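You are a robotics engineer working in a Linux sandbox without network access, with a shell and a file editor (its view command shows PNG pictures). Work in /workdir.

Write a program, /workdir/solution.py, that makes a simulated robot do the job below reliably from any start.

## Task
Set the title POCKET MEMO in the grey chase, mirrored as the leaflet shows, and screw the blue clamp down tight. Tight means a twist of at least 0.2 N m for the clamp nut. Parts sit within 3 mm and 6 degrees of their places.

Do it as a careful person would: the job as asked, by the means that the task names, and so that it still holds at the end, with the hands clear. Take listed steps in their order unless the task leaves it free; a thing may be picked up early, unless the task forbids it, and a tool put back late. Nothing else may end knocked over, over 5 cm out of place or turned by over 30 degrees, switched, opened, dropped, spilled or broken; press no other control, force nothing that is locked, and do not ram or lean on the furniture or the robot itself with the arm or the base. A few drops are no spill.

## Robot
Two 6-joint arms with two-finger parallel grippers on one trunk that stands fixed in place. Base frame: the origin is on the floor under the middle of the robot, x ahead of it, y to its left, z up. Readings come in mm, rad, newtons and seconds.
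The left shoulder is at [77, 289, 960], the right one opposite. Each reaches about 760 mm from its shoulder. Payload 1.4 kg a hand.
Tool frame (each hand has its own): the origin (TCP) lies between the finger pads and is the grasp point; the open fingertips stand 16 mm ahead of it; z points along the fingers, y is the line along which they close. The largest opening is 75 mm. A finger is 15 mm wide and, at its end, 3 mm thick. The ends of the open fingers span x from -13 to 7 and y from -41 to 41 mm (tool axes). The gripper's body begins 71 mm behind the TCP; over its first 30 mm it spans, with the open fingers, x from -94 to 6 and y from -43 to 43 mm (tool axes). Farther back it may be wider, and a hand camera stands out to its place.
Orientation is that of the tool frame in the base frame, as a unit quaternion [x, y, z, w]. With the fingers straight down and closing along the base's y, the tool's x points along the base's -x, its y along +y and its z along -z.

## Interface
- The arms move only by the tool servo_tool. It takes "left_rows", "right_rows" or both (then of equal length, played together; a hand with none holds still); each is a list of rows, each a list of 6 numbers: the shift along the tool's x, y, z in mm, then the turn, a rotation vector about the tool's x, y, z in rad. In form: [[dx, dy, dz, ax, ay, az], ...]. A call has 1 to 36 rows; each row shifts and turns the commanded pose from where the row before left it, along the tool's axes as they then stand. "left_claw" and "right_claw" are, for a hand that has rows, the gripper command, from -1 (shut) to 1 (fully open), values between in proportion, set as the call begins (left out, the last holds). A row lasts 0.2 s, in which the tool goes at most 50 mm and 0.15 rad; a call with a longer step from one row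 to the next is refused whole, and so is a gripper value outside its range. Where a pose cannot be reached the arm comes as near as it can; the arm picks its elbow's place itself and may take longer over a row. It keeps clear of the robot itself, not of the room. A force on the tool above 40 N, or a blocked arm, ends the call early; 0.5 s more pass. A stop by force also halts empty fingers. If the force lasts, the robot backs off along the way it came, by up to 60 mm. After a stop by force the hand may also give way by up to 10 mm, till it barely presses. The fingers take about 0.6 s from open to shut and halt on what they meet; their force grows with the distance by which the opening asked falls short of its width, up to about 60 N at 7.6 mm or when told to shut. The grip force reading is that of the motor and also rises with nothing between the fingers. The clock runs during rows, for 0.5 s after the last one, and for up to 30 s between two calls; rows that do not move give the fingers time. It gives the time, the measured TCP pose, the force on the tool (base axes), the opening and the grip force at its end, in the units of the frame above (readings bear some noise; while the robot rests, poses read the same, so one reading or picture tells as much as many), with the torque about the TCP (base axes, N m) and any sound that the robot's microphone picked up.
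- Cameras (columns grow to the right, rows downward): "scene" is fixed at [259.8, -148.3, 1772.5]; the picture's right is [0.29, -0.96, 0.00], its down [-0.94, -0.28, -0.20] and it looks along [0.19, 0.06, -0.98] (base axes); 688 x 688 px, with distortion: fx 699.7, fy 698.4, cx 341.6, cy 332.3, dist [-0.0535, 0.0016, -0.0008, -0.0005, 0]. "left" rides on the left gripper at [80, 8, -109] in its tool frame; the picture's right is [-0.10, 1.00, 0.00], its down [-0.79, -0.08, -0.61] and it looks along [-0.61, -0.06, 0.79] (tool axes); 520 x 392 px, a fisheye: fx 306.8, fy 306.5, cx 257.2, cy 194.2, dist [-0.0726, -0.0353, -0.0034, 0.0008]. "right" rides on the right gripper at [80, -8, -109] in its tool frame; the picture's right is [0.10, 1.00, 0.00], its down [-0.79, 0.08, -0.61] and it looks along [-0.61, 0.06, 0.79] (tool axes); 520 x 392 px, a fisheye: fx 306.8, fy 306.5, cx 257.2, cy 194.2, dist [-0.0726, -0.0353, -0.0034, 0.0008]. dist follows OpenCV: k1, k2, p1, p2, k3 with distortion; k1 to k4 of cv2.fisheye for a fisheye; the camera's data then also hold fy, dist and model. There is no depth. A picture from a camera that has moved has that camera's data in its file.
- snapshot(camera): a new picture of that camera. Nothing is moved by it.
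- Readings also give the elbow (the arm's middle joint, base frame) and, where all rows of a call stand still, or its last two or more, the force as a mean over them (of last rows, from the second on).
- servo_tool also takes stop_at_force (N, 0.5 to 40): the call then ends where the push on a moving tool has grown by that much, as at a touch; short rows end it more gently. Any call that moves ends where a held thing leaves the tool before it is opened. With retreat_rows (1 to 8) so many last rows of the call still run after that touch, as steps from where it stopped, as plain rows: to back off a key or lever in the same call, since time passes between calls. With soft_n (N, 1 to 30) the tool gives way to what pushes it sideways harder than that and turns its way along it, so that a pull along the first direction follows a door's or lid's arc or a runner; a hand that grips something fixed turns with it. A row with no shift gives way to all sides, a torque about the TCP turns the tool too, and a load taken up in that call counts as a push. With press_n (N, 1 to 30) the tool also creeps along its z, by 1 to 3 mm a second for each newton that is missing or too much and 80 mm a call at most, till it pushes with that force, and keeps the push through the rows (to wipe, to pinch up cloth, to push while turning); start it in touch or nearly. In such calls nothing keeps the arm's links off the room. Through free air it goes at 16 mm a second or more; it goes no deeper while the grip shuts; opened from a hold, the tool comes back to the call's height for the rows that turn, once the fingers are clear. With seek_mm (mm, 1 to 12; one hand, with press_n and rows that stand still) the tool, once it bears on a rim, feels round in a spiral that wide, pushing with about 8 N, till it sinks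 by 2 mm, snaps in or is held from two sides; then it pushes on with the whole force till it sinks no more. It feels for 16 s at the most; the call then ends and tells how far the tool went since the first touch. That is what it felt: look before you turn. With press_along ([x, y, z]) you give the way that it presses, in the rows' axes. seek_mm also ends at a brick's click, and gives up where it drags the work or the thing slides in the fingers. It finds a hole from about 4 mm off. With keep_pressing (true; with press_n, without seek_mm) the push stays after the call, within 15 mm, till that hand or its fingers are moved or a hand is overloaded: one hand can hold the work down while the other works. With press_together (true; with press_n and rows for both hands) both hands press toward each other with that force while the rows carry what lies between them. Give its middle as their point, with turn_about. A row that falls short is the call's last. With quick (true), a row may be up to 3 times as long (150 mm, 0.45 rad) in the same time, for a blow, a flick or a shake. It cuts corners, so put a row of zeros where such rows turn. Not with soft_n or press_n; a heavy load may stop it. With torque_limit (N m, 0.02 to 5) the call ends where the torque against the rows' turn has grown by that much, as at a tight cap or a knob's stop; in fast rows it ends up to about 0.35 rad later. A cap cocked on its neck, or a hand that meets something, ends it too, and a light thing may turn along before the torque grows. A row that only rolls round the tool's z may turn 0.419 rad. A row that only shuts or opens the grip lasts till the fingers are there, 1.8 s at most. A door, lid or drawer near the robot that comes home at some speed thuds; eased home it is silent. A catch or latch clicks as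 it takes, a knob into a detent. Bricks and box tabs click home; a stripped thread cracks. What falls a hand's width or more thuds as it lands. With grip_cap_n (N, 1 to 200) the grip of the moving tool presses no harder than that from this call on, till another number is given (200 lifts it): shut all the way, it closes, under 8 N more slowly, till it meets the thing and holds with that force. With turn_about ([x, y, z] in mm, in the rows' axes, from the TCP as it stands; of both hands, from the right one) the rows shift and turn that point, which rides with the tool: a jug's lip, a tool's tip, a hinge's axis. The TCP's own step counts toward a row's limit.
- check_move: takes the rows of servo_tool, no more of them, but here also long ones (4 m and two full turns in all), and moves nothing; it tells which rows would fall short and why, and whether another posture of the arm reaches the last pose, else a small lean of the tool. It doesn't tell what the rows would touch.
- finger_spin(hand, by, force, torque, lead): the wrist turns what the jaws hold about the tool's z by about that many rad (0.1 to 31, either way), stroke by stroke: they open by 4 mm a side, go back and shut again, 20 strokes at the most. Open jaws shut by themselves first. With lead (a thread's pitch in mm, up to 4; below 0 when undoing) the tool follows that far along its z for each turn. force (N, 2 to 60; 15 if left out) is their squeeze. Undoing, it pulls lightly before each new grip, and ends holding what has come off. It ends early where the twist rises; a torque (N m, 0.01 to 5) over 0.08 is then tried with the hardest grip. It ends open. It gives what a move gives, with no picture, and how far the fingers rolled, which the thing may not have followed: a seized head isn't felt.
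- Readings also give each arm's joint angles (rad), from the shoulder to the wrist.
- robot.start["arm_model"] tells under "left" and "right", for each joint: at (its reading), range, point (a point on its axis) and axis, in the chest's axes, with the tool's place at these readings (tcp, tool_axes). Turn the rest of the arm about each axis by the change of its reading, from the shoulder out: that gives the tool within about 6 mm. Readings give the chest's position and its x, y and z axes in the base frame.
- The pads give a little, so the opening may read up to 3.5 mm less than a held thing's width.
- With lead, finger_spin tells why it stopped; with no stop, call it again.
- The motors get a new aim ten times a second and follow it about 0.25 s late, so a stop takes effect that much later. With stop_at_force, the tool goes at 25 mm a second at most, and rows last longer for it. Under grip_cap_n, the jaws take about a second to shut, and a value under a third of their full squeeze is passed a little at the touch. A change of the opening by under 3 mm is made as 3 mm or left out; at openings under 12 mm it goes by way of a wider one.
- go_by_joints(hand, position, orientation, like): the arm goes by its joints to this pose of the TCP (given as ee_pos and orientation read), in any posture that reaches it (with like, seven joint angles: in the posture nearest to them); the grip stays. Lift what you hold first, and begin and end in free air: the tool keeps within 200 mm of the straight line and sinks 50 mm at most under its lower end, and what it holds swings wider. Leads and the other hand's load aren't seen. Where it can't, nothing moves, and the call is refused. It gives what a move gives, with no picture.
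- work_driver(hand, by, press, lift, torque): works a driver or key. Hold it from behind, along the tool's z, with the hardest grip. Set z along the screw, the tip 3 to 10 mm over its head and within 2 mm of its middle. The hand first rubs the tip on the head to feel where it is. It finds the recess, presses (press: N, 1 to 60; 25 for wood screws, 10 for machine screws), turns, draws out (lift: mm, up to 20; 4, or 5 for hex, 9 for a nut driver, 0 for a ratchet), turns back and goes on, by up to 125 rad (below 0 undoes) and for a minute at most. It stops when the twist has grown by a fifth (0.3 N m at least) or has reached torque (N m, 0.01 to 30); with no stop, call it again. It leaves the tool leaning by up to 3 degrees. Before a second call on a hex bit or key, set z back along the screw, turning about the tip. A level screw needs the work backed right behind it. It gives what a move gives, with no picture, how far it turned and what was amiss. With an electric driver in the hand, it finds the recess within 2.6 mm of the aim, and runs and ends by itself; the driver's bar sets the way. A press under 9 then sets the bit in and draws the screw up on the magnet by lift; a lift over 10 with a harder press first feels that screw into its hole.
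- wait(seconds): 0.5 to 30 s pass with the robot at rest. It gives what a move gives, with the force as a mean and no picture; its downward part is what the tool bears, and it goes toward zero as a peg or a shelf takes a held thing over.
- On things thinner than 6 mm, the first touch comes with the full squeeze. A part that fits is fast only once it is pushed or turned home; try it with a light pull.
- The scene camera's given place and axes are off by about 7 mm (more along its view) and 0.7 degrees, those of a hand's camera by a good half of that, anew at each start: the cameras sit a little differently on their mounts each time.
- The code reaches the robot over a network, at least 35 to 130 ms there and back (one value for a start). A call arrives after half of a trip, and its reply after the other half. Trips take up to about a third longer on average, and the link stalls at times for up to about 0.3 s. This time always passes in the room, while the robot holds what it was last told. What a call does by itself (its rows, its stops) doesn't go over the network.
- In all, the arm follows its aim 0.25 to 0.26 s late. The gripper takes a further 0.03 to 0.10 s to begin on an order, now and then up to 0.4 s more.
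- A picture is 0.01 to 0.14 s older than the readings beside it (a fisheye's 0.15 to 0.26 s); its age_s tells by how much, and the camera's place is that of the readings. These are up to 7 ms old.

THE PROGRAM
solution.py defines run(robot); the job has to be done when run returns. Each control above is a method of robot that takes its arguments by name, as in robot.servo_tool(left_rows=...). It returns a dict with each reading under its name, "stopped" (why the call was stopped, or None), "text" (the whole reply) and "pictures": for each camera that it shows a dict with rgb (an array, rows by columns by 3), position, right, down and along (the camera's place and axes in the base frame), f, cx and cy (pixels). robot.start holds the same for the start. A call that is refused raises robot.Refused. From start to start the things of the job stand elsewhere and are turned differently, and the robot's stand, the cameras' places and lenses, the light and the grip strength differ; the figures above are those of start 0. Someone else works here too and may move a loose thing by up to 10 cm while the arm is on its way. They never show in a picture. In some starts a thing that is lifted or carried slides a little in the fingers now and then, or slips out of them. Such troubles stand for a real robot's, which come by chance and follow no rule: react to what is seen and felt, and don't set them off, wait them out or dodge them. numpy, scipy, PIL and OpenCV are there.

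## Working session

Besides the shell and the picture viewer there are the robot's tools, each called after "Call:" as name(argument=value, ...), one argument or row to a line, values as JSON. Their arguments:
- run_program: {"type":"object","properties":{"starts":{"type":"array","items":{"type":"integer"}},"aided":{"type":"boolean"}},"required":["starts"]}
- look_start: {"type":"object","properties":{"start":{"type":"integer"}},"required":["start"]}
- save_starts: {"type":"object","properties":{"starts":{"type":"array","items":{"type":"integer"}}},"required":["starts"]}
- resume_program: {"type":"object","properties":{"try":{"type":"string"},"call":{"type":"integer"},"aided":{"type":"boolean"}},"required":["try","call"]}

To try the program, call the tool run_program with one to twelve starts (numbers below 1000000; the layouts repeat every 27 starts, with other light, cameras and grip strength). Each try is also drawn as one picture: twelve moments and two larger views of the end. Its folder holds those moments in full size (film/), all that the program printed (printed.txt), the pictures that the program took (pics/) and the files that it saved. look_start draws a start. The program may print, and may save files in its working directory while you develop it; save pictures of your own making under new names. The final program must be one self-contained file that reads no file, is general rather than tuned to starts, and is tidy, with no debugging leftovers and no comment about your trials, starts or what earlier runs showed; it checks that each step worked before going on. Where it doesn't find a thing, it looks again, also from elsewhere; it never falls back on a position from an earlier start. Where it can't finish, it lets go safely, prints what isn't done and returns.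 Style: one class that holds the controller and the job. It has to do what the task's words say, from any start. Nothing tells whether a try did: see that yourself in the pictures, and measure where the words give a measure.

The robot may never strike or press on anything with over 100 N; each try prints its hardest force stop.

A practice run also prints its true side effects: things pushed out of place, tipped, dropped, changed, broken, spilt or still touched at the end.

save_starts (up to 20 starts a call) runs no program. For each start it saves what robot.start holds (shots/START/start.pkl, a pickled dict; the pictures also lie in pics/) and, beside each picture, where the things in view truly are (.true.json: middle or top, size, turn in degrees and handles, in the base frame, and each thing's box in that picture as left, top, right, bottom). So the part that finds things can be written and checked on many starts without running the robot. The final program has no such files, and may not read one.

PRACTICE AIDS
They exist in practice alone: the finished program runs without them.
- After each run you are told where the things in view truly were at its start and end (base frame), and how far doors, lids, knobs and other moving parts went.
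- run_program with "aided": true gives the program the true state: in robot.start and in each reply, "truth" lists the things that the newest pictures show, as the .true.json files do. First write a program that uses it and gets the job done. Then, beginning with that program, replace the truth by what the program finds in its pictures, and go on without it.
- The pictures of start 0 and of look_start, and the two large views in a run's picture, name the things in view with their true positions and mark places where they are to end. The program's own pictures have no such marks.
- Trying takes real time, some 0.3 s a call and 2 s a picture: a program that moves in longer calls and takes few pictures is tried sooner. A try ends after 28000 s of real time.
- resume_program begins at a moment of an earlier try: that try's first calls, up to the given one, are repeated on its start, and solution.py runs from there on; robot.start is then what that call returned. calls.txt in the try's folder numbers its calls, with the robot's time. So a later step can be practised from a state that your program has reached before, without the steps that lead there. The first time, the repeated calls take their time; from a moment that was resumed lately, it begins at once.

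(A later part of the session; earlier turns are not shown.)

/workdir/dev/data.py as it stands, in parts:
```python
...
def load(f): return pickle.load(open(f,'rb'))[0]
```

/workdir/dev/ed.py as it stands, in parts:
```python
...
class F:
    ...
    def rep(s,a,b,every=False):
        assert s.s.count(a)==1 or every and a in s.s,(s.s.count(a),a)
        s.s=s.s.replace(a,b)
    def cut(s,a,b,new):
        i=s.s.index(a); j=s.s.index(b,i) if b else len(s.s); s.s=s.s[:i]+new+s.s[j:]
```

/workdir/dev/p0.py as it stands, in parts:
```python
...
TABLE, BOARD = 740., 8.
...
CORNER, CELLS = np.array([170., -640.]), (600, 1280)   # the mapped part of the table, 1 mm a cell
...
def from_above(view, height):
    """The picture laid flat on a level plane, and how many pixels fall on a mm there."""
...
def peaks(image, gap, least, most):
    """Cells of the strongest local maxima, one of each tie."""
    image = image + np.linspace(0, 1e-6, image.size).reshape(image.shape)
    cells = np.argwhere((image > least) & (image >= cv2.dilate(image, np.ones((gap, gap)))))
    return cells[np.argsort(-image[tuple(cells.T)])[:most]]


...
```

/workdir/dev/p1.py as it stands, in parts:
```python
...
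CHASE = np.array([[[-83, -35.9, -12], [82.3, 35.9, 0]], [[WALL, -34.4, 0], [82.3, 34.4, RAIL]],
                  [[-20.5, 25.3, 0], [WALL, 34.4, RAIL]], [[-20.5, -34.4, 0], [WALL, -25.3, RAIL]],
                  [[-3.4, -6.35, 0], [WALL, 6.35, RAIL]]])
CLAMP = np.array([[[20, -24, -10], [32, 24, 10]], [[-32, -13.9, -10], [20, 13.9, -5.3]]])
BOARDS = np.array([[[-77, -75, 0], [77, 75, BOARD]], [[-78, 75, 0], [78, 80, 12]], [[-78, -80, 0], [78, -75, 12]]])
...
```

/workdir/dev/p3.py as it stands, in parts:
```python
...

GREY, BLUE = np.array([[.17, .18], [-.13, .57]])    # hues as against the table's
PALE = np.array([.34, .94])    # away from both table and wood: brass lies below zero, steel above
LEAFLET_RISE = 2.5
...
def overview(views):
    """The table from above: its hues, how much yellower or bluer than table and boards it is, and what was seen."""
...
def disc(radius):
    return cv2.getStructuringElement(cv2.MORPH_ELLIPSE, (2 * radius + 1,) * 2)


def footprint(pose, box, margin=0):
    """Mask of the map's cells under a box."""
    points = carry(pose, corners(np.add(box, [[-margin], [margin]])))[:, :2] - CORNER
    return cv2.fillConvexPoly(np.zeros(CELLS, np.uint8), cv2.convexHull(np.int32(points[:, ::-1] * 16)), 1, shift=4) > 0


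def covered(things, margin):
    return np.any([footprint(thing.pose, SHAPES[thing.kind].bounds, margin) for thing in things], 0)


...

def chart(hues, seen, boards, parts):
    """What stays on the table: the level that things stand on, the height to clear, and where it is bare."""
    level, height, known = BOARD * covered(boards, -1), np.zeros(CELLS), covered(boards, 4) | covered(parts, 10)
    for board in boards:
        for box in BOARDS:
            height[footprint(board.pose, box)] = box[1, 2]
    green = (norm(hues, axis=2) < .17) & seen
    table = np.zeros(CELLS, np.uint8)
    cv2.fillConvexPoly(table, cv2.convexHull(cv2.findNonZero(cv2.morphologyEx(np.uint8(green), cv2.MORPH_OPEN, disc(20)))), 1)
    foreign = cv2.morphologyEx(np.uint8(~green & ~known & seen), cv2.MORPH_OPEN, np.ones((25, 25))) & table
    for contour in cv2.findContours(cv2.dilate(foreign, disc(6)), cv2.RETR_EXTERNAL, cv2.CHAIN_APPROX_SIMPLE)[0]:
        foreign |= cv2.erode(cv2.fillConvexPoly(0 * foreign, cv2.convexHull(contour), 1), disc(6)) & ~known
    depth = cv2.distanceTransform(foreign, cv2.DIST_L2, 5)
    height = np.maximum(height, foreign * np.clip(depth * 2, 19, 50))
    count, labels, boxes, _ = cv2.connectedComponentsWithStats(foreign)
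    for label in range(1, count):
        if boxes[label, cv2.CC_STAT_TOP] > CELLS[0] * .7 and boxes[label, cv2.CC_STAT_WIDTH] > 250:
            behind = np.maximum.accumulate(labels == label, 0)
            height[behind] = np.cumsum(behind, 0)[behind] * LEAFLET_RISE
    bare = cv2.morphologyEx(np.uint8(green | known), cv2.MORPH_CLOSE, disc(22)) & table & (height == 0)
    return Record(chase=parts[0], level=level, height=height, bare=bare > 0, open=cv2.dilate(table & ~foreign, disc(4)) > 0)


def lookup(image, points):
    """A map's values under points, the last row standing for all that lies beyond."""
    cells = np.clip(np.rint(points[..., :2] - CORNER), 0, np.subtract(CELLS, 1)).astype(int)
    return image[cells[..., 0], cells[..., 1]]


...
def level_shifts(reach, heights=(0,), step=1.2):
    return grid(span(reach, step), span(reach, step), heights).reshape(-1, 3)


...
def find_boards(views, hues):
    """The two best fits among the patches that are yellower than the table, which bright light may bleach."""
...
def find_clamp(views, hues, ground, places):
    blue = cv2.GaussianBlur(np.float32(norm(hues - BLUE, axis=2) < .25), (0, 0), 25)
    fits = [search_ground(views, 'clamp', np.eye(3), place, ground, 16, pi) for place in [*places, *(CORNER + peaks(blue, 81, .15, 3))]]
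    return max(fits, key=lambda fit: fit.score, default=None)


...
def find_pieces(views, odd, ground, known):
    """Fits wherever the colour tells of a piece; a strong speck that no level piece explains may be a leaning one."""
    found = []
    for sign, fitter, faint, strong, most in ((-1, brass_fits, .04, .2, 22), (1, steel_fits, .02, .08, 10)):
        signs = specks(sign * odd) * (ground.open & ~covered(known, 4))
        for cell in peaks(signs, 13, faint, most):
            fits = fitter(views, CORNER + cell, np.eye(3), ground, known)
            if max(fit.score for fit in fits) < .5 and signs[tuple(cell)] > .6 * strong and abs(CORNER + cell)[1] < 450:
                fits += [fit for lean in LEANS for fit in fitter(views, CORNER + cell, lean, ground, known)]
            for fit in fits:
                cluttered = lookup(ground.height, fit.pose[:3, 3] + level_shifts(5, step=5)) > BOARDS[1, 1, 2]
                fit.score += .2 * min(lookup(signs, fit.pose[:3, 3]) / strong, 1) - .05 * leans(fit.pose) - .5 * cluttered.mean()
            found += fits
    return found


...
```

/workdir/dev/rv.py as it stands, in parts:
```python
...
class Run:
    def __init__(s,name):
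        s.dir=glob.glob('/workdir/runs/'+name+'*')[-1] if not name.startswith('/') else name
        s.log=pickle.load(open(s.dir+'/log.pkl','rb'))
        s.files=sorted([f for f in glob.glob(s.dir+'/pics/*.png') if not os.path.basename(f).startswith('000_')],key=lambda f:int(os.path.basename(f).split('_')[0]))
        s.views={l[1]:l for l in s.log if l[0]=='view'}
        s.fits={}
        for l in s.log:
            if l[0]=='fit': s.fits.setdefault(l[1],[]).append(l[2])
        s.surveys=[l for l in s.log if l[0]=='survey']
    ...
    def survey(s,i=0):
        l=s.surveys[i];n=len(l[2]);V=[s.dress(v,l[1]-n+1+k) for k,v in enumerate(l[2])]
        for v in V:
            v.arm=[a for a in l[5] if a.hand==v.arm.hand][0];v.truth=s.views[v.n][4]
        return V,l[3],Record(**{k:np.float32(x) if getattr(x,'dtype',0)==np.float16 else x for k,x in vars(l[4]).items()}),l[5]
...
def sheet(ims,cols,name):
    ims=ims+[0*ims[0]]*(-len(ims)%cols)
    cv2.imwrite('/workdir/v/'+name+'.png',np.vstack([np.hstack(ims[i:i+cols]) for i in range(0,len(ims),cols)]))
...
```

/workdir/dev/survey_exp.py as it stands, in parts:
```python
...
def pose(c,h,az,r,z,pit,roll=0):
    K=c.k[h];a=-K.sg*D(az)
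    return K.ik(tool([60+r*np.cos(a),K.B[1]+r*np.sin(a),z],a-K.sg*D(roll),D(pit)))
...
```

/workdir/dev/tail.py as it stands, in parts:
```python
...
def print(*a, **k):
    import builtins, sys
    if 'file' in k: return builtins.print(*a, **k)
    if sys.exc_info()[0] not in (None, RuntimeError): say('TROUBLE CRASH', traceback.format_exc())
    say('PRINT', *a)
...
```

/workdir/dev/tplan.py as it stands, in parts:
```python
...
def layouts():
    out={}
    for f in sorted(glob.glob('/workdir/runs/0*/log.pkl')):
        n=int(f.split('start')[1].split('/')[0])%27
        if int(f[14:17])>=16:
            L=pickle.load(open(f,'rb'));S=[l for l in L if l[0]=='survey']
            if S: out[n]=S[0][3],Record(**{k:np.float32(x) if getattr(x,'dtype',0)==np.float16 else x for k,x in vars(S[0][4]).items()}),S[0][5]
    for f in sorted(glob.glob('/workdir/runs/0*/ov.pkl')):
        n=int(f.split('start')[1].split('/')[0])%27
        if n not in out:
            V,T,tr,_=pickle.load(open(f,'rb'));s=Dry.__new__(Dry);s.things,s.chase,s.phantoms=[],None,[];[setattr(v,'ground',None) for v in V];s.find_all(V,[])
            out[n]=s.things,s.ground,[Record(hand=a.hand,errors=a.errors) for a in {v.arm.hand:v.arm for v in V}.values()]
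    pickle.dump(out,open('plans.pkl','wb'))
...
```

```bash
cd /workdir/dev; ./d 032 20 262 278; grep find_all ../runs/032*_start20/dev.txt | cut -c1-600 | tail -4; tail -3 ../runs/032*_start20/dev.txt
```

```text
1326 p262 track block 0.52/77 (351.1 167.6 748.7 y-28.7 t89.9) T:k [ 0.9 1.4 -0.7] y152 t90
1326 p262 identify K
1326 p262 take K left (351.3 168.4 749.4 y152.0 t90.0) tool (354.1 178.3 760.0 y74.0 t45.0) open 35 cost 3.8 call 848
1331 p263 track K 0.59/124 (350.4 169.8 748.6 y151.9 t89.9) T:k [ 1.6 -0.8 -0.6] y152 t90
1333 p263 glide miss [0.3 -1.1 2.7|-0.1 -0.2 -0.0]
1334 p264 track K 0.58/124 (350.3 169.5 748.5 y151.8 t89.9) T:k [ 1.7 -0.5 -0.5] y152 t90
1336 p264 glide miss [-0.8 0.1 0.4|-0.0 -0.1 -0.0]
1338 p264 glide miss [-0.4 -0.4 2.5|0.0 0.0 -0.0]
1339 p265 track K 0.57/124 (350.2 168.8 748.5 y151.5 t89.8) T:k [ 1.8 0.2 -0.5] y152 t90
1341 p265 glide miss [0.2 0.1 -0.0|-0.0 -0.1 -0.1]
1343 p265 glide miss [0.9 -0.7 2.6|0.0 -0.4 0.1]
1344 p266 track K 0.55/124 (350.2 168.4 748.6 y151.8 t89.8) T:k [ 1.8 0.6 -0.6] y152 t90
1347 p266 glide miss [0.1 -0.0 0.2|-0.0 -0.3 0.0]
1349 p266 glide miss [-2.7 0.8 0.2|0.1 0.7 0.2]
1350 p267 track K 0.57/124 (350.3 169.0 748.9 y151.2 t90.0) T:k [ 1.7 -0. -0.9] y152 t90
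1353 p267 glide miss [0.5 0.3 0.5|0.0 -0.1 -0.1] load 0.4
1354 p268 check_grip 0.58/53 w12.6 at [-0.9 -0.2 13.8] pitch 45.3 T:k [ 1.5 -1.6 -2.4] y165 t90
1354 p268 put (349.9 272.3 763.6 y72.9 t39.0)
1360 p269 check_grip 0.59/54 w12.6 at [-0.9 -0.2 13.9] pitch 44.9 T:k [ 3. 0.5 -1.2] y163 t6
1363 p269 glide miss [-1.5 1.3 -2.7|0.1 0.5 0.2] load 0.4
1367 p269 glide miss [-0.9 0.6 -0.6|0.2 0.2 -0.0]
1368 p270 track K 0.59/82 (353.8 278.6 751.5 y164.3 t0.1) T:k [2.2 0.4 0.5] y164 t0
1368 p270 take K left (353.8 278.6 751.5 y164.3 t0.0) tool (356.2 277.9 768.7 y164.3 t0.0) open 32 cost 0.0 call 881
1374 p271 track K 0.53/115 (356.0 278.7 751.8 y164.0 t0.2) T:k [0. 0.3 0.2] y164 t0
1377 p271 glide miss [-0.9 0.1 -4.4|-0.1 0.1 -0.1]
1378 p272 track K 0.50/114 (356.2 278.4 751.5 y163.6 t0.2) T:k [-0.2 0.6 0.5] y164 t0
1380 p272 glide miss [0.4 0.1 0.1|0.1 0.1 -0.0]
1382 p272 glide miss [-1.1 0.6 -4.8|0.0 0.1 -0.2]
1383 p273 track K 0.51/113 (355.6 277.6 751.6 y163.1 t0.2) T:k [0.4 1.4 0.4] y164 t0
1385 p273 glide miss [0.5 0.3 0.6|-0.1 -0.1 0.1]
1387 p273 glide miss [-0.5 -0.1 -4.5|-0.0 -0.1 -0.3]
1388 p274 track K 0.51/125 (355.7 277.4 751.7 y163.9 t0.3) T:k [0.3 1.6 0.3] y164 t0
1390 p274 glide miss [-1.9 0.6 -1.1|0.1 0.6 0.1]
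1392 p274 glide miss [1.5 0.2 -4.4|-0.1 -0.4 0.0]
1393 p275 track K 0.55/114 (355.8 277.8 751.4 y164.2 t0.1) T:k [0.2 1.2 0.6] y164 t0
1395 p275 glide miss [1.1 -0.4 -0.5|-0.0 -0.1 -0.1]
1397 p275 glide miss [3.9 0.3 -4.5|-0.1 -0.8 -0.1]
1398 p276 track K 0.59/111 (355.9 278.4 751.3 y163.9 t0.2) T:k [0.1 0.6 0.7] y164 t0
1400 p276 glide miss [0.5 -0.1 0.5|-0.0 -0.2 0.0]
1402 p276 glide miss [3.2 0.4 -4.9|-0.2 -1.0 -0.3]
1403 p277 track K 0.56/112 (355.7 278.4 751.1 y163.7 t0.1) T:k [0.3 0.6 0.9] y164 t0
1405 p277 glide miss [0.8 -0.1 0.2|-0.0 -0.1 0.0]
1407 p277 glide miss [6.5 -0.0 -4.8|-0.1 -1.3 -0.2]
1407 p277 TROUBLE the hand doesn't get to the K lastfit 0.56/112
1407 p277 PRINT Looking again: the hand doesn't get to the K
1412 p277 glide miss [1.0 -0.1 0.1|0.0 0.1 -0.0]
 1162 p233 find_all chase(327.4 58.4 752.7 y137.6) R(494.9 179.5 759.8 y-89.9) T(480.0 147.4 759.6 y-154.7) E(431.5 -9.9 751.6 y6.8) E(275.4 -43.0 751.9 y-39.0) F(446.5 -269.6 759.6 y-89.3) M(495.9 -5.8 751.4 y-105.4) spacer(585.7 70.7 749.2 y10.4) nut(618.5 -21.1 745.8 y0.0) spacer(534.8 -320.4 749.9 y39.5) block(351.0 167.3 748.0 y-27.9L) block(326.1 223.8 747.6 y-13.4L) K(396.3 -367.1 751.2 y-98.6) call 767
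 1288 p261 find_all chase(327.8 58.5 752.0 y137.6) M(396.4 -370.1 751.2 y-99.4) T(480.1 147.4 759.4 y-154.4) R(495.2 179.5 759.6 y-90.4) spacer(585.9 70.9 749.2 y11.9) F(446.5 -269.3 759.4 y-88.9) M(496.2 -5.6 751.6 y-105.7) E(431.8 -9.8 751.6 y6.7) spacer(535.1 -319.9 749.9 y38.7) block(352.0 168.7 747.6 y-28.2L) nut(618.9 -20.8 745.6 y-0.0) block(326.4 223.7 747.0 y-12.9L) E(275.5 -43.0 751.4 y-39.0) call 843
 1488 p304 find_all chase(327.4 58.9 752.9 y137.6) T(479.8 147.6 759.5 y-154.6) K(356.3 278.9 751.5 y164.3) R(494.9 179.5 759.4 y-89.5) E(431.4 -9.3 751.8 y7.2) M(496.0 -5.3 751.7 y-105.2) E(275.8 -42.6 752.2 y-39.3) spacer(585.6 71.1 749.7 y12.4) M(396.1 -370.3 752.2 y-98.4) F(446.6 -269.6 759.2 y-88.2) spacer(534.8 -320.0 750.1 y39.0) nut(618.4 -20.9 746.5 y-0.0) block(322.2 225.9 747.6 y-16.3L) call 981
 1641 p338 find_all chase(327.5 58.3 752.6 y137.5) K(356.3 279.3 751.6 y163.4) R(495.0 179.5 759.7 y-90.6) T(480.0 147.3 759.4 y-154.3) nut(618.8 -21.2 745.3 y0.0) M(496.0 -6.0 751.4 y-105.7) E(275.5 -43.4 751.8 y-38.6) spacer(585.9 70.7 748.5 y11.3) E(431.7 -10.1 751.5 y7.5) F(446.5 -269.2 759.5 y-91.0) spacer(534.9 -320.3 750.2 y38.2) block(322.4 226.2 747.4 y-15.6L) M(396.1 -370.0 751.3 y-98.8) call 1086
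 1719 p345 END real 2057 s cpu 316 calls 1121 [array([[ -5., -29., -15., -25., -10.,  -7.],
       [  7.,  55.,  24.,   8.,   7.,   8.]]), array([[ -7., -27., -16., -10., -10., -13.],
       [  8.,  22.,  10.,   7.,  10.,  12.]])]
```

```bash
cd /workdir/dev; python3 rv.py 032_start20 270 271 272 276 -s 0 -k 1 -c 2; ls ../runs/032*_start20/ ../runs/032*_start20/film | head -40
```

```text
../runs/032_start20/:
calls.txt
dev.txt
film
film.png
log.pkl
pics
printed.txt
solution.py

../runs/032_start20/film:
00_0s.png
01_34s.png
02_110s.png
03_173s.png
04_243s.png
05_338s.png
06_585s.png
07_822s.png
08_1013s.png
09_1198s.png
10_1475s.png
11_1719s.png
```

View /workdir/v/r.png

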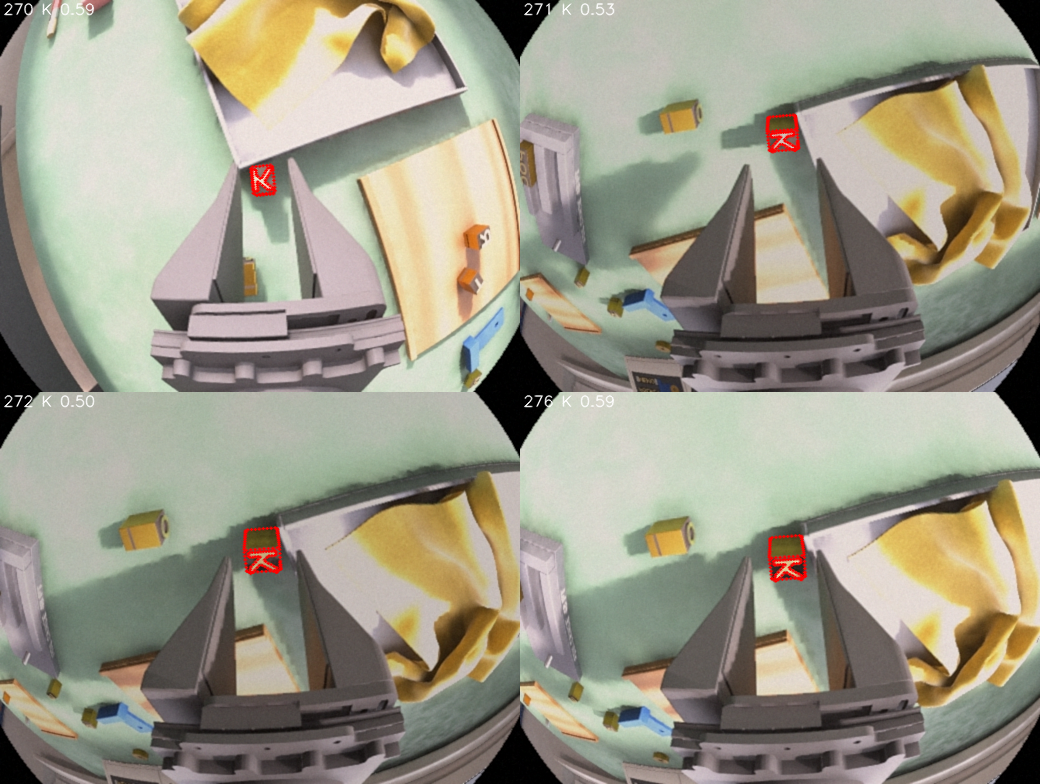

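```bash
cd /workdir/dev; cat > b.py <<'E'
from rv import *
R=Run(sys.argv[1]);i=int(sys.argv[2])
V,things,g,arms=R.survey(i)
hues,odd,seen=overview(V)
sums=np.zeros(CELLS+(3,));w=np.full(CELLS+(1,),1e-9)
for v in V:
    p,d=from_above(v,TABLE+4);sums+=p*d[...,None]**6;w+=d[...,None]**6
top=np.uint8(sums/w)[...,::-1].copy()
a=top.copy()
for m,c in ((g.bare,(0,255,0)),(g.height>12,(0,0,255))):
    cv2.drawContours(a,cv2.findContours(np.uint8(m),cv2.RETR_LIST,cv2.CHAIN_APPROX_NONE)[0],-1,c,1)
b=np.uint8(np.clip(norm(hues,axis=2)/.4*255,0,255));b=cv2.cvtColor(b,cv2.COLOR_GRAY2BGR);b[norm(hues,axis=2)<.17,0]=0
cv2.imwrite('/workdir/v/r.png',np.vstack([a[::-1,::-1],b[::-1,::-1]]))
print([x.green for x in arms])
E
python3 b.py 032_start20 6; grep -c find_all ../runs/032*_start20/dev.txt
```

```text
[array([-0.08, -0.1 ], dtype=float32), array([-0.13, -0.06], dtype=float32)]
9
```

View /workdir/v/r.png

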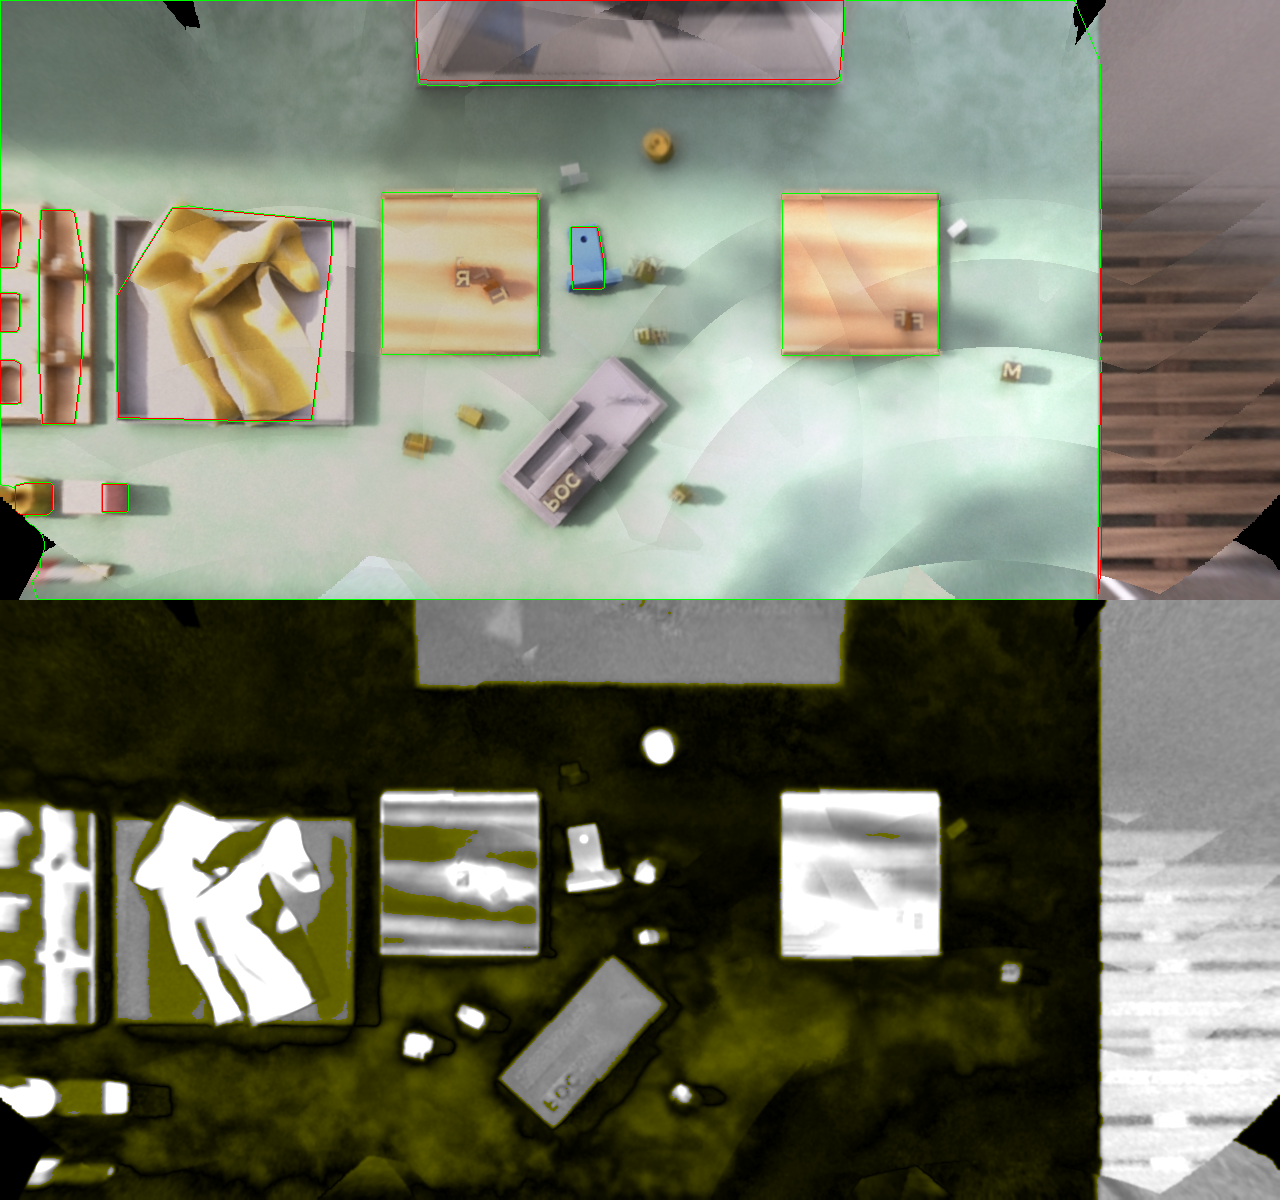

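```bash
cd /workdir/dev; cat tsurvey.py; ls ../runs | awk -F_ '{print $1}' | uniq -c | paste -sd' '; ls ../runs/*/ov.pkl | wc -l; du -sh ../runs; for f in ../runs/03[12]*/dev.txt; do grep -A3 END $f | tr -d '\n' | sed -E 's/.*calls [0-9]+//; s/array//g; s/[][(), ]+/ /g; s/\.//g'; echo; done
```

```text
"""re-runs the finders on logged first surveys: tsurvey.py run..."""
from rv import *
import time
def kind_of(u):
    w=u['name'].split();return w[1].upper() if w[0]=='letter' else w[1]
for name in sys.argv[1:]:
    t0=time.time()
    d=glob.glob('/workdir/runs/'+name)[-1]
    if os.path.exists(d+'/ov.pkl') and int(name[:3])<16: V,_,tr,_=pickle.load(open(d+'/ov.pkl','rb'))
    else:
        V=Run(d).survey(0)[0];tr=list({(u['name'],tuple(u['centre'])):u for v in V for u in v.truth if 'centre' in u and u['name'].split()[0] in('letter','type','line','clamp') and 'board' not in u['name']}.values())
    for v in V: v.ground=None
    model_chase([]);s=Typesetter.__new__(Typesetter);s.things,s.chase,s.phantoms=[],None,[];s.find_all(V,[]);out=''
    for t in s.things:
        c=[u for u in tr if norm(np.array(u['centre'][:2])-t.pose[:2,3])<10]
        if not c: out+=' ?%s%s'%(t.kind,t.pose[:2,3].round());continue
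        u=c[0];tr=[x for x in tr if x not in c];up=np.degrees(np.arccos(t.pose[2,2]));dy=wrapped(np.degrees(heading(t.pose[:3,0]))-u['yaw'],180 if t.kind in('O','spacer') else 360)
        if t.kind!=kind_of(u) or abs(up-u['tilt'])>10 or (u['tilt']<5 and t.kind!='nut' and abs(dy)>6): out+=' [%s t%d->%s t%d]'%(kind_of(u),u['tilt'],t.kind,up)
    print(name,'%.0fs'%(time.time()-t0),len(s.things),out,'MISS',[kind_of(u) for u in tr],flush=True)
      1 003       2 004       1 005       1 006       1 007       1 008      12 009       3 010       1 011       4 012       1 013       1 014       1 015       4 016       3 017       1 018       2 019       4 020       1 021       2 022       2 023       4 024       2 025       2 026       2 027       1 028       8 029       1 030      10 031      12 032
15
9.2G	../runs
 -8 -27 -13 -12 -10 -12 7 20 13 7 12 13 -9 -30 -10 -6 -10 -9 7 24 7 5 11 11 
 -8 -28 -13 -6 -11 -13 7 22 8 4 13 11 -8 -22 -16 -10 -10 -13 8 22 16 10 10 13 
 -8 -27 -15 -10 -10 -12 8 20 8 6 10 12 -7 -31 -12 -9 -10 -11 6 22 8 10 10 14 
 -8 -27 -13 -9 -10 -13 8 24 6 9 10 12 -8 8 6 -24 -9 -18 5 53 22 -4 10 10 
 -8 -26 -18 -5 -10 -12 8 23 7 12 6 15 -8 -27 -8 -6 -10 -13 8 22 8 1 9 13 
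 -9 -27 -12 -9 -16 -10 9 20 7 6 10 8 -8 -27 -9 -12 -10 -9 7 19 10 6 10 12 
 -7 -29 -13 -8 -12 -10 7 22 9 7 11 9 -8 -27 -4 -9 -10 -12 8 18 12 5 11 13 
 -8 -22 -16 -10 -10 -13 8 22 16 10 10 13 -8 -22 -16 -10 -10 -13 8 22 16 10 10 13 
 -8 -23 -16 -6 -12 -11 6 24 6 11 14 12 -7 -26 -10 -7 -10 -12 8 21 11 8 9 15 
 -7 -29 -12 -8 -11 -11 8 22 7 7 13 11 -8 -27 -13 -10 -10 -13 8 21 13 6 10 13 
 -7 -27 -15 -8 -10 -14 8 20 8 7 11 9 -8 -25 -15 -9 -10 -11 9 22 8 5 10 13 
 -8 -26 -11 -7 -11 -13 8 22 6 8 8 12 -8 -26 -13 -8 -12 -13 8 22 6 9 12 11 
 -8 -25 -13 -6 -11 -13 8 22 5 7 10 13 -4 -30 -11 -7 -9 -7 8 22 7 7 10 9 
 -8 -30 -14 -7 -9 -10 8 23 8 7 6 10 -7 -28 -11 -6 -11 -13 8 22 7 5 8 13 
 -8 -25 -14 -8 -10 -13 8 21 13 8 10 13 -7 -27 -14 -5 -10 -12 8 21 9 5 10 12 

 -5 -29 -15 -25 -10 -7 7 55 24 8 7 8 -7 -27 -16 -10 -10 -13 8 22 10 7 10 12 

 -5 -31 -11 -7 -13 -13 3 23 6 9 13 13 -8 -28 -17 -9 -10 -12 8 22 9 8 10 13 
 -8 -27 -13 -11 -12 -10 8 21 9 5 10 10 -8 -30 -11 -5 -11 -12 10 22 8 9 10 12 
 -8 -27 -16 -8 -12 -11 7 21 7 9 10 12 -7 -26 -13 -8 -10 -10 8 20 7 9 10 8 
```

```bash
cd /workdir/dev; mkdir -p maps; cat > mkmaps.py <<'E'
from rv import *
for d in sorted(glob.glob('/workdir/runs/0*')):
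    name=os.path.basename(d);out='maps/%s.pkl'%name
    if os.path.exists(out): continue
    try:
        if os.path.exists(d+'/ov.pkl') and int(name[:3])<16: V,things,tr,_=pickle.load(open(d+'/ov.pkl','rb'))
        elif int(name[:3])>=16 and os.path.exists(d+'/log.pkl'):
            R=Run(d)
            if not R.surveys or R.surveys[0][1]>27: continue
            V,things,g,arms=R.survey(0);tr=list({(u['name'],tuple(u['centre'])):u for v in V for u in v.truth or [] if 'centre' in u}.values())
        else: continue
        for v in V: v.ground=None
        hues,odd,seen=overview(V);boards=find_boards(V,hues)
        sums=np.zeros(CELLS+(3,));w=np.full(CELLS+(1,),1e-9)
        for v in V:
            p,dd=from_above(v,TABLE+4);sums+=p*dd[...,None]**6;w+=dd[...,None]**6
        pickle.dump(dict(hues=np.float16(hues),seen=seen,top=np.uint8(sums/w),boards=[Record(kind='board',pose=b.pose) for b in boards],things=[Record(kind=t.kind,pose=t.pose) for t in things],truth=tr,green=[v.arm.green for v in V[:2]]),open(out,'wb'))
    except Exception as e: print(name,repr(e))
E
time python3 mkmaps.py; ls maps | wc -l
cat > e.py <<'E'
from rv import *
for f in sorted(glob.glob('maps/*.pkl')):
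    m=pickle.load(open(f,'rb'));h=np.float32(m['hues']);o=''
    for t in m['things']:
        if t.kind=='chase': o+=' chase %s'%np.median(h[footprint(t.pose,CHASE[0])],0)
        if t.kind=='clamp': o+=' clamp %s'%np.median(h[footprint(t.pose,CLAMP[1])],0)
    print(f[5:-4],m['green'][0],o)
E
python3 e.py
```

```text
63
009_start108 [-0.21 -0.05] 
009_start111 [-0.12 -0.14] 
009_start113 [-0.12 -0.11] 
009_start115 [-0.17 -0.08] 
009_start118 [-0.14 -0.12] 
009_start120 [-0.16 -0.09] 
009_start123 [-0.14 -0.1 ] 
009_start125 [-0.08 -0.15] 
009_start130 [-0.13 -0.1 ] 
009_start132 [-0.12 -0.13] 
009_start133 [-0.13 -0.13] 
009_start134 [-0.16 -0.04] 
010_start138 [-0.13 -0.12] 
010_start142 [-0.14 -0.12] 
010_start159 [-0.15 -0.1 ] 
016_start1 [-0.11 -0.11]  chase [0.18 0.18] clamp [-0.13  0.63]
016_start11 [-0.09 -0.14]  chase [0.18 0.16] clamp [-0.16  0.38]
016_start19 [-0.14 -0.12]  chase [0.18 0.17] clamp [-0.17  0.39]
016_start23 [-0.16 -0.1 ]  chase [0.19 0.18] clamp [-0.08  0.54]
017_start16 [-0.12 -0.14]  chase [0.19 0.17] clamp [-0.13  0.59]
017_start19 [-0.15 -0.12]  chase [0.18 0.17] clamp [-0.16  0.37]
017_start23 [-0.16 -0.1 ]  chase [0.19 0.18] clamp [-0.09  0.53]
019_start16 [-0.12 -0.14]  chase [0.19 0.17] clamp [-0.13  0.58]
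019_start19 [-0.14 -0.12]  chase [0.18 0.17] clamp [-0.17  0.38]
022_start16 [-0.12 -0.14]  chase [0.19 0.17] clamp [-0.13  0.6 ]
022_start19 [-0.15 -0.12]  chase [0.18 0.17] clamp [-0.17  0.39]
023_start16 [-0.12 -0.14]  chase [0.19 0.17] clamp [-0.13  0.59]
023_start19 [-0.15 -0.12]  chase [0.18 0.17] clamp [-0.17  0.38]
024_start1 [-0.11 -0.11]  chase [0.18 0.18] clamp [-0.13  0.63]
024_start11 [-0.09 -0.14]  chase [0.18 0.16] clamp [-0.16  0.38]
024_start16 [-0.12 -0.14]  chase [0.19 0.17] clamp [-0.13  0.58]
024_start19 [-0.14 -0.12]  chase [0.18 0.17] clamp [-0.17  0.39]
026_start16 [-0.12 -0.14]  chase [0.19 0.17] clamp [-0.13  0.59]
026_start19 [-0.14 -0.12]  chase [0.18 0.17] clamp [-0.16  0.37]
027_start16 [-0.12 -0.14]  chase [0.19 0.17] clamp [-0.13  0.58]
027_start19 [-0.15 -0.12]  chase [0.18 0.17] clamp [-0.16  0.38]
029_start0 [-0.12 -0.12]  chase [0.18 0.17] clamp [-0.09  0.57]
029_start12 [-0.17 -0.09]  chase [0.19 0.18] clamp [-0.14  0.58]
029_start15 [-0.15 -0.06]  chase [0.19 0.16] clamp [-0.13  0.5 ]
029_start22 [-0.12 -0.13]  chase [0.18 0.18] clamp [-0.16  0.57]
029_start25 [-0.12 -0.17]  chase [0.19 0.17] clamp [-0.12  0.61]
029_start3 [-0.18 -0.1 ]  chase [0.2  0.13] clamp [-0.18  0.4 ]
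029_start6 [-0.11 -0.13]  chase [0.2  0.17] clamp [-0.14  0.57]
029_start7 [-0.14 -0.1 ]  chase [0.18 0.18] clamp [-0.12  0.49]
031_start10 [-0.11 -0.12]  chase [0.17 0.18] clamp [-0.09  0.57]
031_start12 [-0.17 -0.09]  chase [0.19 0.18] clamp [-0.14  0.58]
031_start17 [-0.15 -0.13]  chase [0.18 0.18] clamp [-0.13  0.6 ]
031_start22 [-0.12 -0.13]  chase [0.18 0.18] clamp [-0.15  0.57]
031_start24 [-0.13 -0.11]  chase [0.19 0.17] clamp [-0.13  0.62]
031_start25 [-0.12 -0.17]  chase [0.19 0.17] clamp [-0.12  0.61]
031_start26 [-0.14 -0.14]  chase [0.18 0.18] clamp [-0.11  0.6 ]
031_start4 [-0.14 -0.09]  chase [0.21 0.14] clamp [-0.05  0.29]
031_start5 [-0.11 -0.15]  chase [0.18 0.16] clamp [-0.11  0.4 ]
031_start7 [-0.14 -0.1 ]  chase [0.18 0.17] clamp [-0.12  0.49]
032_start1 [-0.11 -0.11]  chase [0.18 0.18] clamp [-0.13  0.63]
032_start13 [-0.12 -0.13]  chase [0.19 0.17] clamp [-0.18  0.53]
032_start14 [-0.18 -0.09]  chase [0.17 0.17] clamp [-0.11  0.47]
032_start16 [-0.12 -0.14]  chase [0.19 0.17] clamp [-0.13  0.59]
032_start18 [-0.16 -0.08]  chase [0.19 0.18] clamp [-0.12  0.55]
032_start20 [-0.08 -0.1 ]  chase [0.18 0.16] clamp [-0.15  0.28]
032_start22 [-0.12 -0.13]  chase [0.18 0.18] clamp [-0.16  0.57]
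032_start4 [-0.15 -0.09]  chase [0.21 0.14] clamp [-0.05  0.28]
032_start8 [-0.12 -0.08]  chase [0.17 0.18] clamp [-0.15  0.57]
real	5m14.153s
user	5m33.606s
sys	0m5.521s
```

```bash
cd /workdir/dev; cat > a.py <<'E'
from ed import F
with F('p3.py') as f:
    f.rep('''GREY, BLUE = np.array([[.17, .18], [-.13, .57]])    # hues as against the table's''','''GREY = np.array([.17, .18])    # the chase's hue as against the table's''')
    f.cut('def chart(hues, seen, boards, parts):','def lookup(image','''def hulls(mask):
    """The mask's patches with their dents filled, those that nearly touch as one."""
    filled = np.zeros(CELLS, np.uint8)
    for contour in cv2.findContours(cv2.dilate(np.uint8(mask), disc(6)), cv2.RETR_EXTERNAL, cv2.CHAIN_APPROX_SIMPLE)[0]:
        filled |= cv2.erode(cv2.fillConvexPoly(0 * filled, cv2.convexHull(contour), 1), disc(6))
    return filled


def chart(hues, seen, boards, parts):
    """What stays on the table: the level that things stand on, the height to clear, and where it is bare."""
    level, height, known = BOARD * covered(boards, -1), np.zeros(CELLS), covered(boards, 4) | covered(parts, 10)
    for board in boards:
        for box in BOARDS:
            height[footprint(board.pose, box)] = box[1, 2]
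    green = (norm(hues, axis=2) < .17) & seen
    table = np.zeros(CELLS, np.uint8)
    cv2.fillConvexPoly(table, cv2.convexHull(cv2.findNonZero(cv2.morphologyEx(np.uint8(green), cv2.MORPH_OPEN, disc(20)))), 1)
    odd = np.uint8(~green & ~known & seen)
    bulk = cv2.morphologyEx(odd, cv2.MORPH_OPEN, np.ones((25, 25))) & table
    rims = ndimage.binary_propagation(bulk, mask=odd & cv2.erode(table, disc(8)) & cv2.dilate(bulk, disc(60)))
    foreign = hulls(rims) & ~covered(boards, 4) & ~covered(parts, 2)
    depth = cv2.distanceTransform(foreign, cv2.DIST_L2, 5)
    height = np.maximum(height, foreign * np.clip(depth * 2, 19, 50))
    count, labels, boxes, _ = cv2.connectedComponentsWithStats(foreign)
    for label in range(1, count):
        if boxes[label, cv2.CC_STAT_TOP] > CELLS[0] * .7 and boxes[label, cv2.CC_STAT_WIDTH] > 250:
            behind = np.maximum.accumulate(labels == label, 0)
            height[behind] = np.cumsum(behind, 0)[behind] * LEAFLET_RISE
    bare = cv2.morphologyEx(np.uint8(green | known), cv2.MORPH_CLOSE, disc(22)) & table & (height == 0)
    clutter = hulls(bulk) & ~known
    return Record(chase=parts[0], level=level, height=height, bare=bare > 0, clutter=clutter,
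                  open=cv2.dilate(table & ~clutter, disc(4)) > 0)


''')
    f.rep('''np.float32(norm(hues - BLUE, axis=2) < .25), (0, 0), 25)''','''np.float32(hues @ (-1, 1) > .18), (0, 0), 25)''')
    f.rep('''peaks(blue, 81, .15, 3)''','''peaks(blue, 81, .12, 4)''')
    f.rep('''lookup(ground.height, fit.pose[:3, 3] + level_shifts(5, step=5)) > BOARDS[1, 1, 2]''','''lookup(ground.clutter, fit.pose[:3, 3] + level_shifts(5, step=5))''')
E
python3 a.py; cat ed.py
cat > e.py <<'E'
from rv import *
import time
seen_=set();ims=[]
for f in sorted(glob.glob('maps/*.pkl'))[::-1]:
    m=pickle.load(open(f,'rb'));n=int(f.split('start')[1][:-4])
    if n in seen_ or not m['things']: continue
    seen_.add(n);h=np.float32(m['hues']);t0=time.time()
    g=chart(h,m['seen'],m['boards'],m['things'])
    blue = cv2.GaussianBlur(np.float32(h @ (-1, 1) > .18), (0, 0), 25);P=CORNER+peaks(blue,81,.12,9)
    c=[t for t in m['things'] if t.kind=='clamp']
    print(n,'%.1f'%(time.time()-t0),'clamp rank',[int(norm(P-t.pose[:2,3],axis=1).argmin()) for t in c],[norm(P-t.pose[:2,3],axis=1).min().round() for t in c],len(P),end=' | ')
    a=m['top'][...,::-1].copy()
    for k,col in ((g.clutter,(255,0,0)),(g.height>12,(0,0,255))):
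        cv2.drawContours(a,cv2.findContours(np.uint8(k),cv2.RETR_LIST,cv2.CHAIN_APPROX_NONE)[0],-1,col,3)
    a=cv2.resize(a[::-1,::-1][:,:1150],None,fx=.33,fy=.33,interpolation=cv2.INTER_AREA);cv2.putText(a,str(n),(3,14),0,.5,(0,0,0),1);ims.append(a)
sheet(ims,4,'r')
E
python3 e.py
```

```text
"""tiny editor: with F('p5.py') as f: f.rep(a,b); f.cut(a,b,new)"""
class F:
    def __init__(s,n): s.n='/workdir/dev/'+n; s.s=open(s.n).read()
    def __enter__(s): return s
    def __exit__(s,e,*a):
        if e is None: open(s.n,'w').write(s.s)
    def rep(s,a,b,every=False):
        assert s.s.count(a)==1 or every and a in s.s,(s.s.count(a),a)
        s.s=s.s.replace(a,b)
    def cut(s,a,b,new):
        i=s.s.index(a); j=s.s.index(b,i) if b else len(s.s); s.s=s.s[:i]+new+s.s[j:]
8 0.4 clamp rank [1] [np.float64(7.0)] 3 | 4 0.4 clamp rank [0] [np.float64(6.0)] 1 | 22 0.4 clamp rank [0] [np.float64(10.0)] 2 | 20 0.4 clamp rank [0] [np.float64(5.0)] 3 | 18 0.4 clamp rank [0] [np.float64(15.0)] 3 | 16 0.4 clamp rank [0] [np.float64(8.0)] 2 | 14 0.4 clamp rank [0] [np.float64(14.0)] 4 | 13 0.4 clamp rank [0] [np.float64(7.0)] 1 | 1 0.4 clamp rank [0] [np.float64(5.0)] 3 | 7 0.4 clamp rank [0] [np.float64(11.0)] 2 | 5 0.3 clamp rank [0] [np.float64(5.0)] 2 | 26 0.4 clamp rank [0] [np.float64(13.0)] 1 | 25 0.4 clamp rank [0] [np.float64(18.0)] 2 | 24 0.4 clamp rank [0] [np.float64(10.0)] 1 | 17 0.4 clamp rank [0] [np.float64(6.0)] 2 | 12 0.4 clamp rank [0] [np.float64(6.0)] 2 | 10 0.4 clamp rank [0] [np.float64(7.0)] 2 | 6 0.4 clamp rank [0] [np.float64(10.0)] 1 | 3 0.4 clamp rank [2] [np.float64(7.0)] 3 | 15 0.4 clamp rank [0] [np.float64(4.0)] 1 | 0 0.4 clamp rank [1] [np.float64(6.0)] 2 | 19 0.4 clamp rank [0] [np.float64(15.0)] 2 | 11 0.4 clamp rank [0] [np.float64(4.0)] 3 | 23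 0.4 clamp rank [0] [np.float64(13.0)] 2 | 159 0.4 clamp rank [] [] 1 | 142 0.4 clamp rank [] [] 2 | 138 0.4 clamp rank [] [] 3 | 134 0.4 clamp rank [] [] 1 | 133 0.4 clamp rank [] [] 2 | 132 0.4 clamp rank [] [] 2 | 130 0.4 clamp rank [] [] 2 | 125 0.4 clamp rank [] [] 2 | 123 0.4 clamp rank [] [] 2 | 120 0.4 clamp rank [] [] 2 | 118 0.4 clamp rank [] [] 1 | 115 0.4 clamp rank [] [] 2 | 113 0.4 clamp rank [] [] 1 | 111 0.4 clamp rank [] [] 2 | 108 0.4 clamp rank [] [] 2 | 
```

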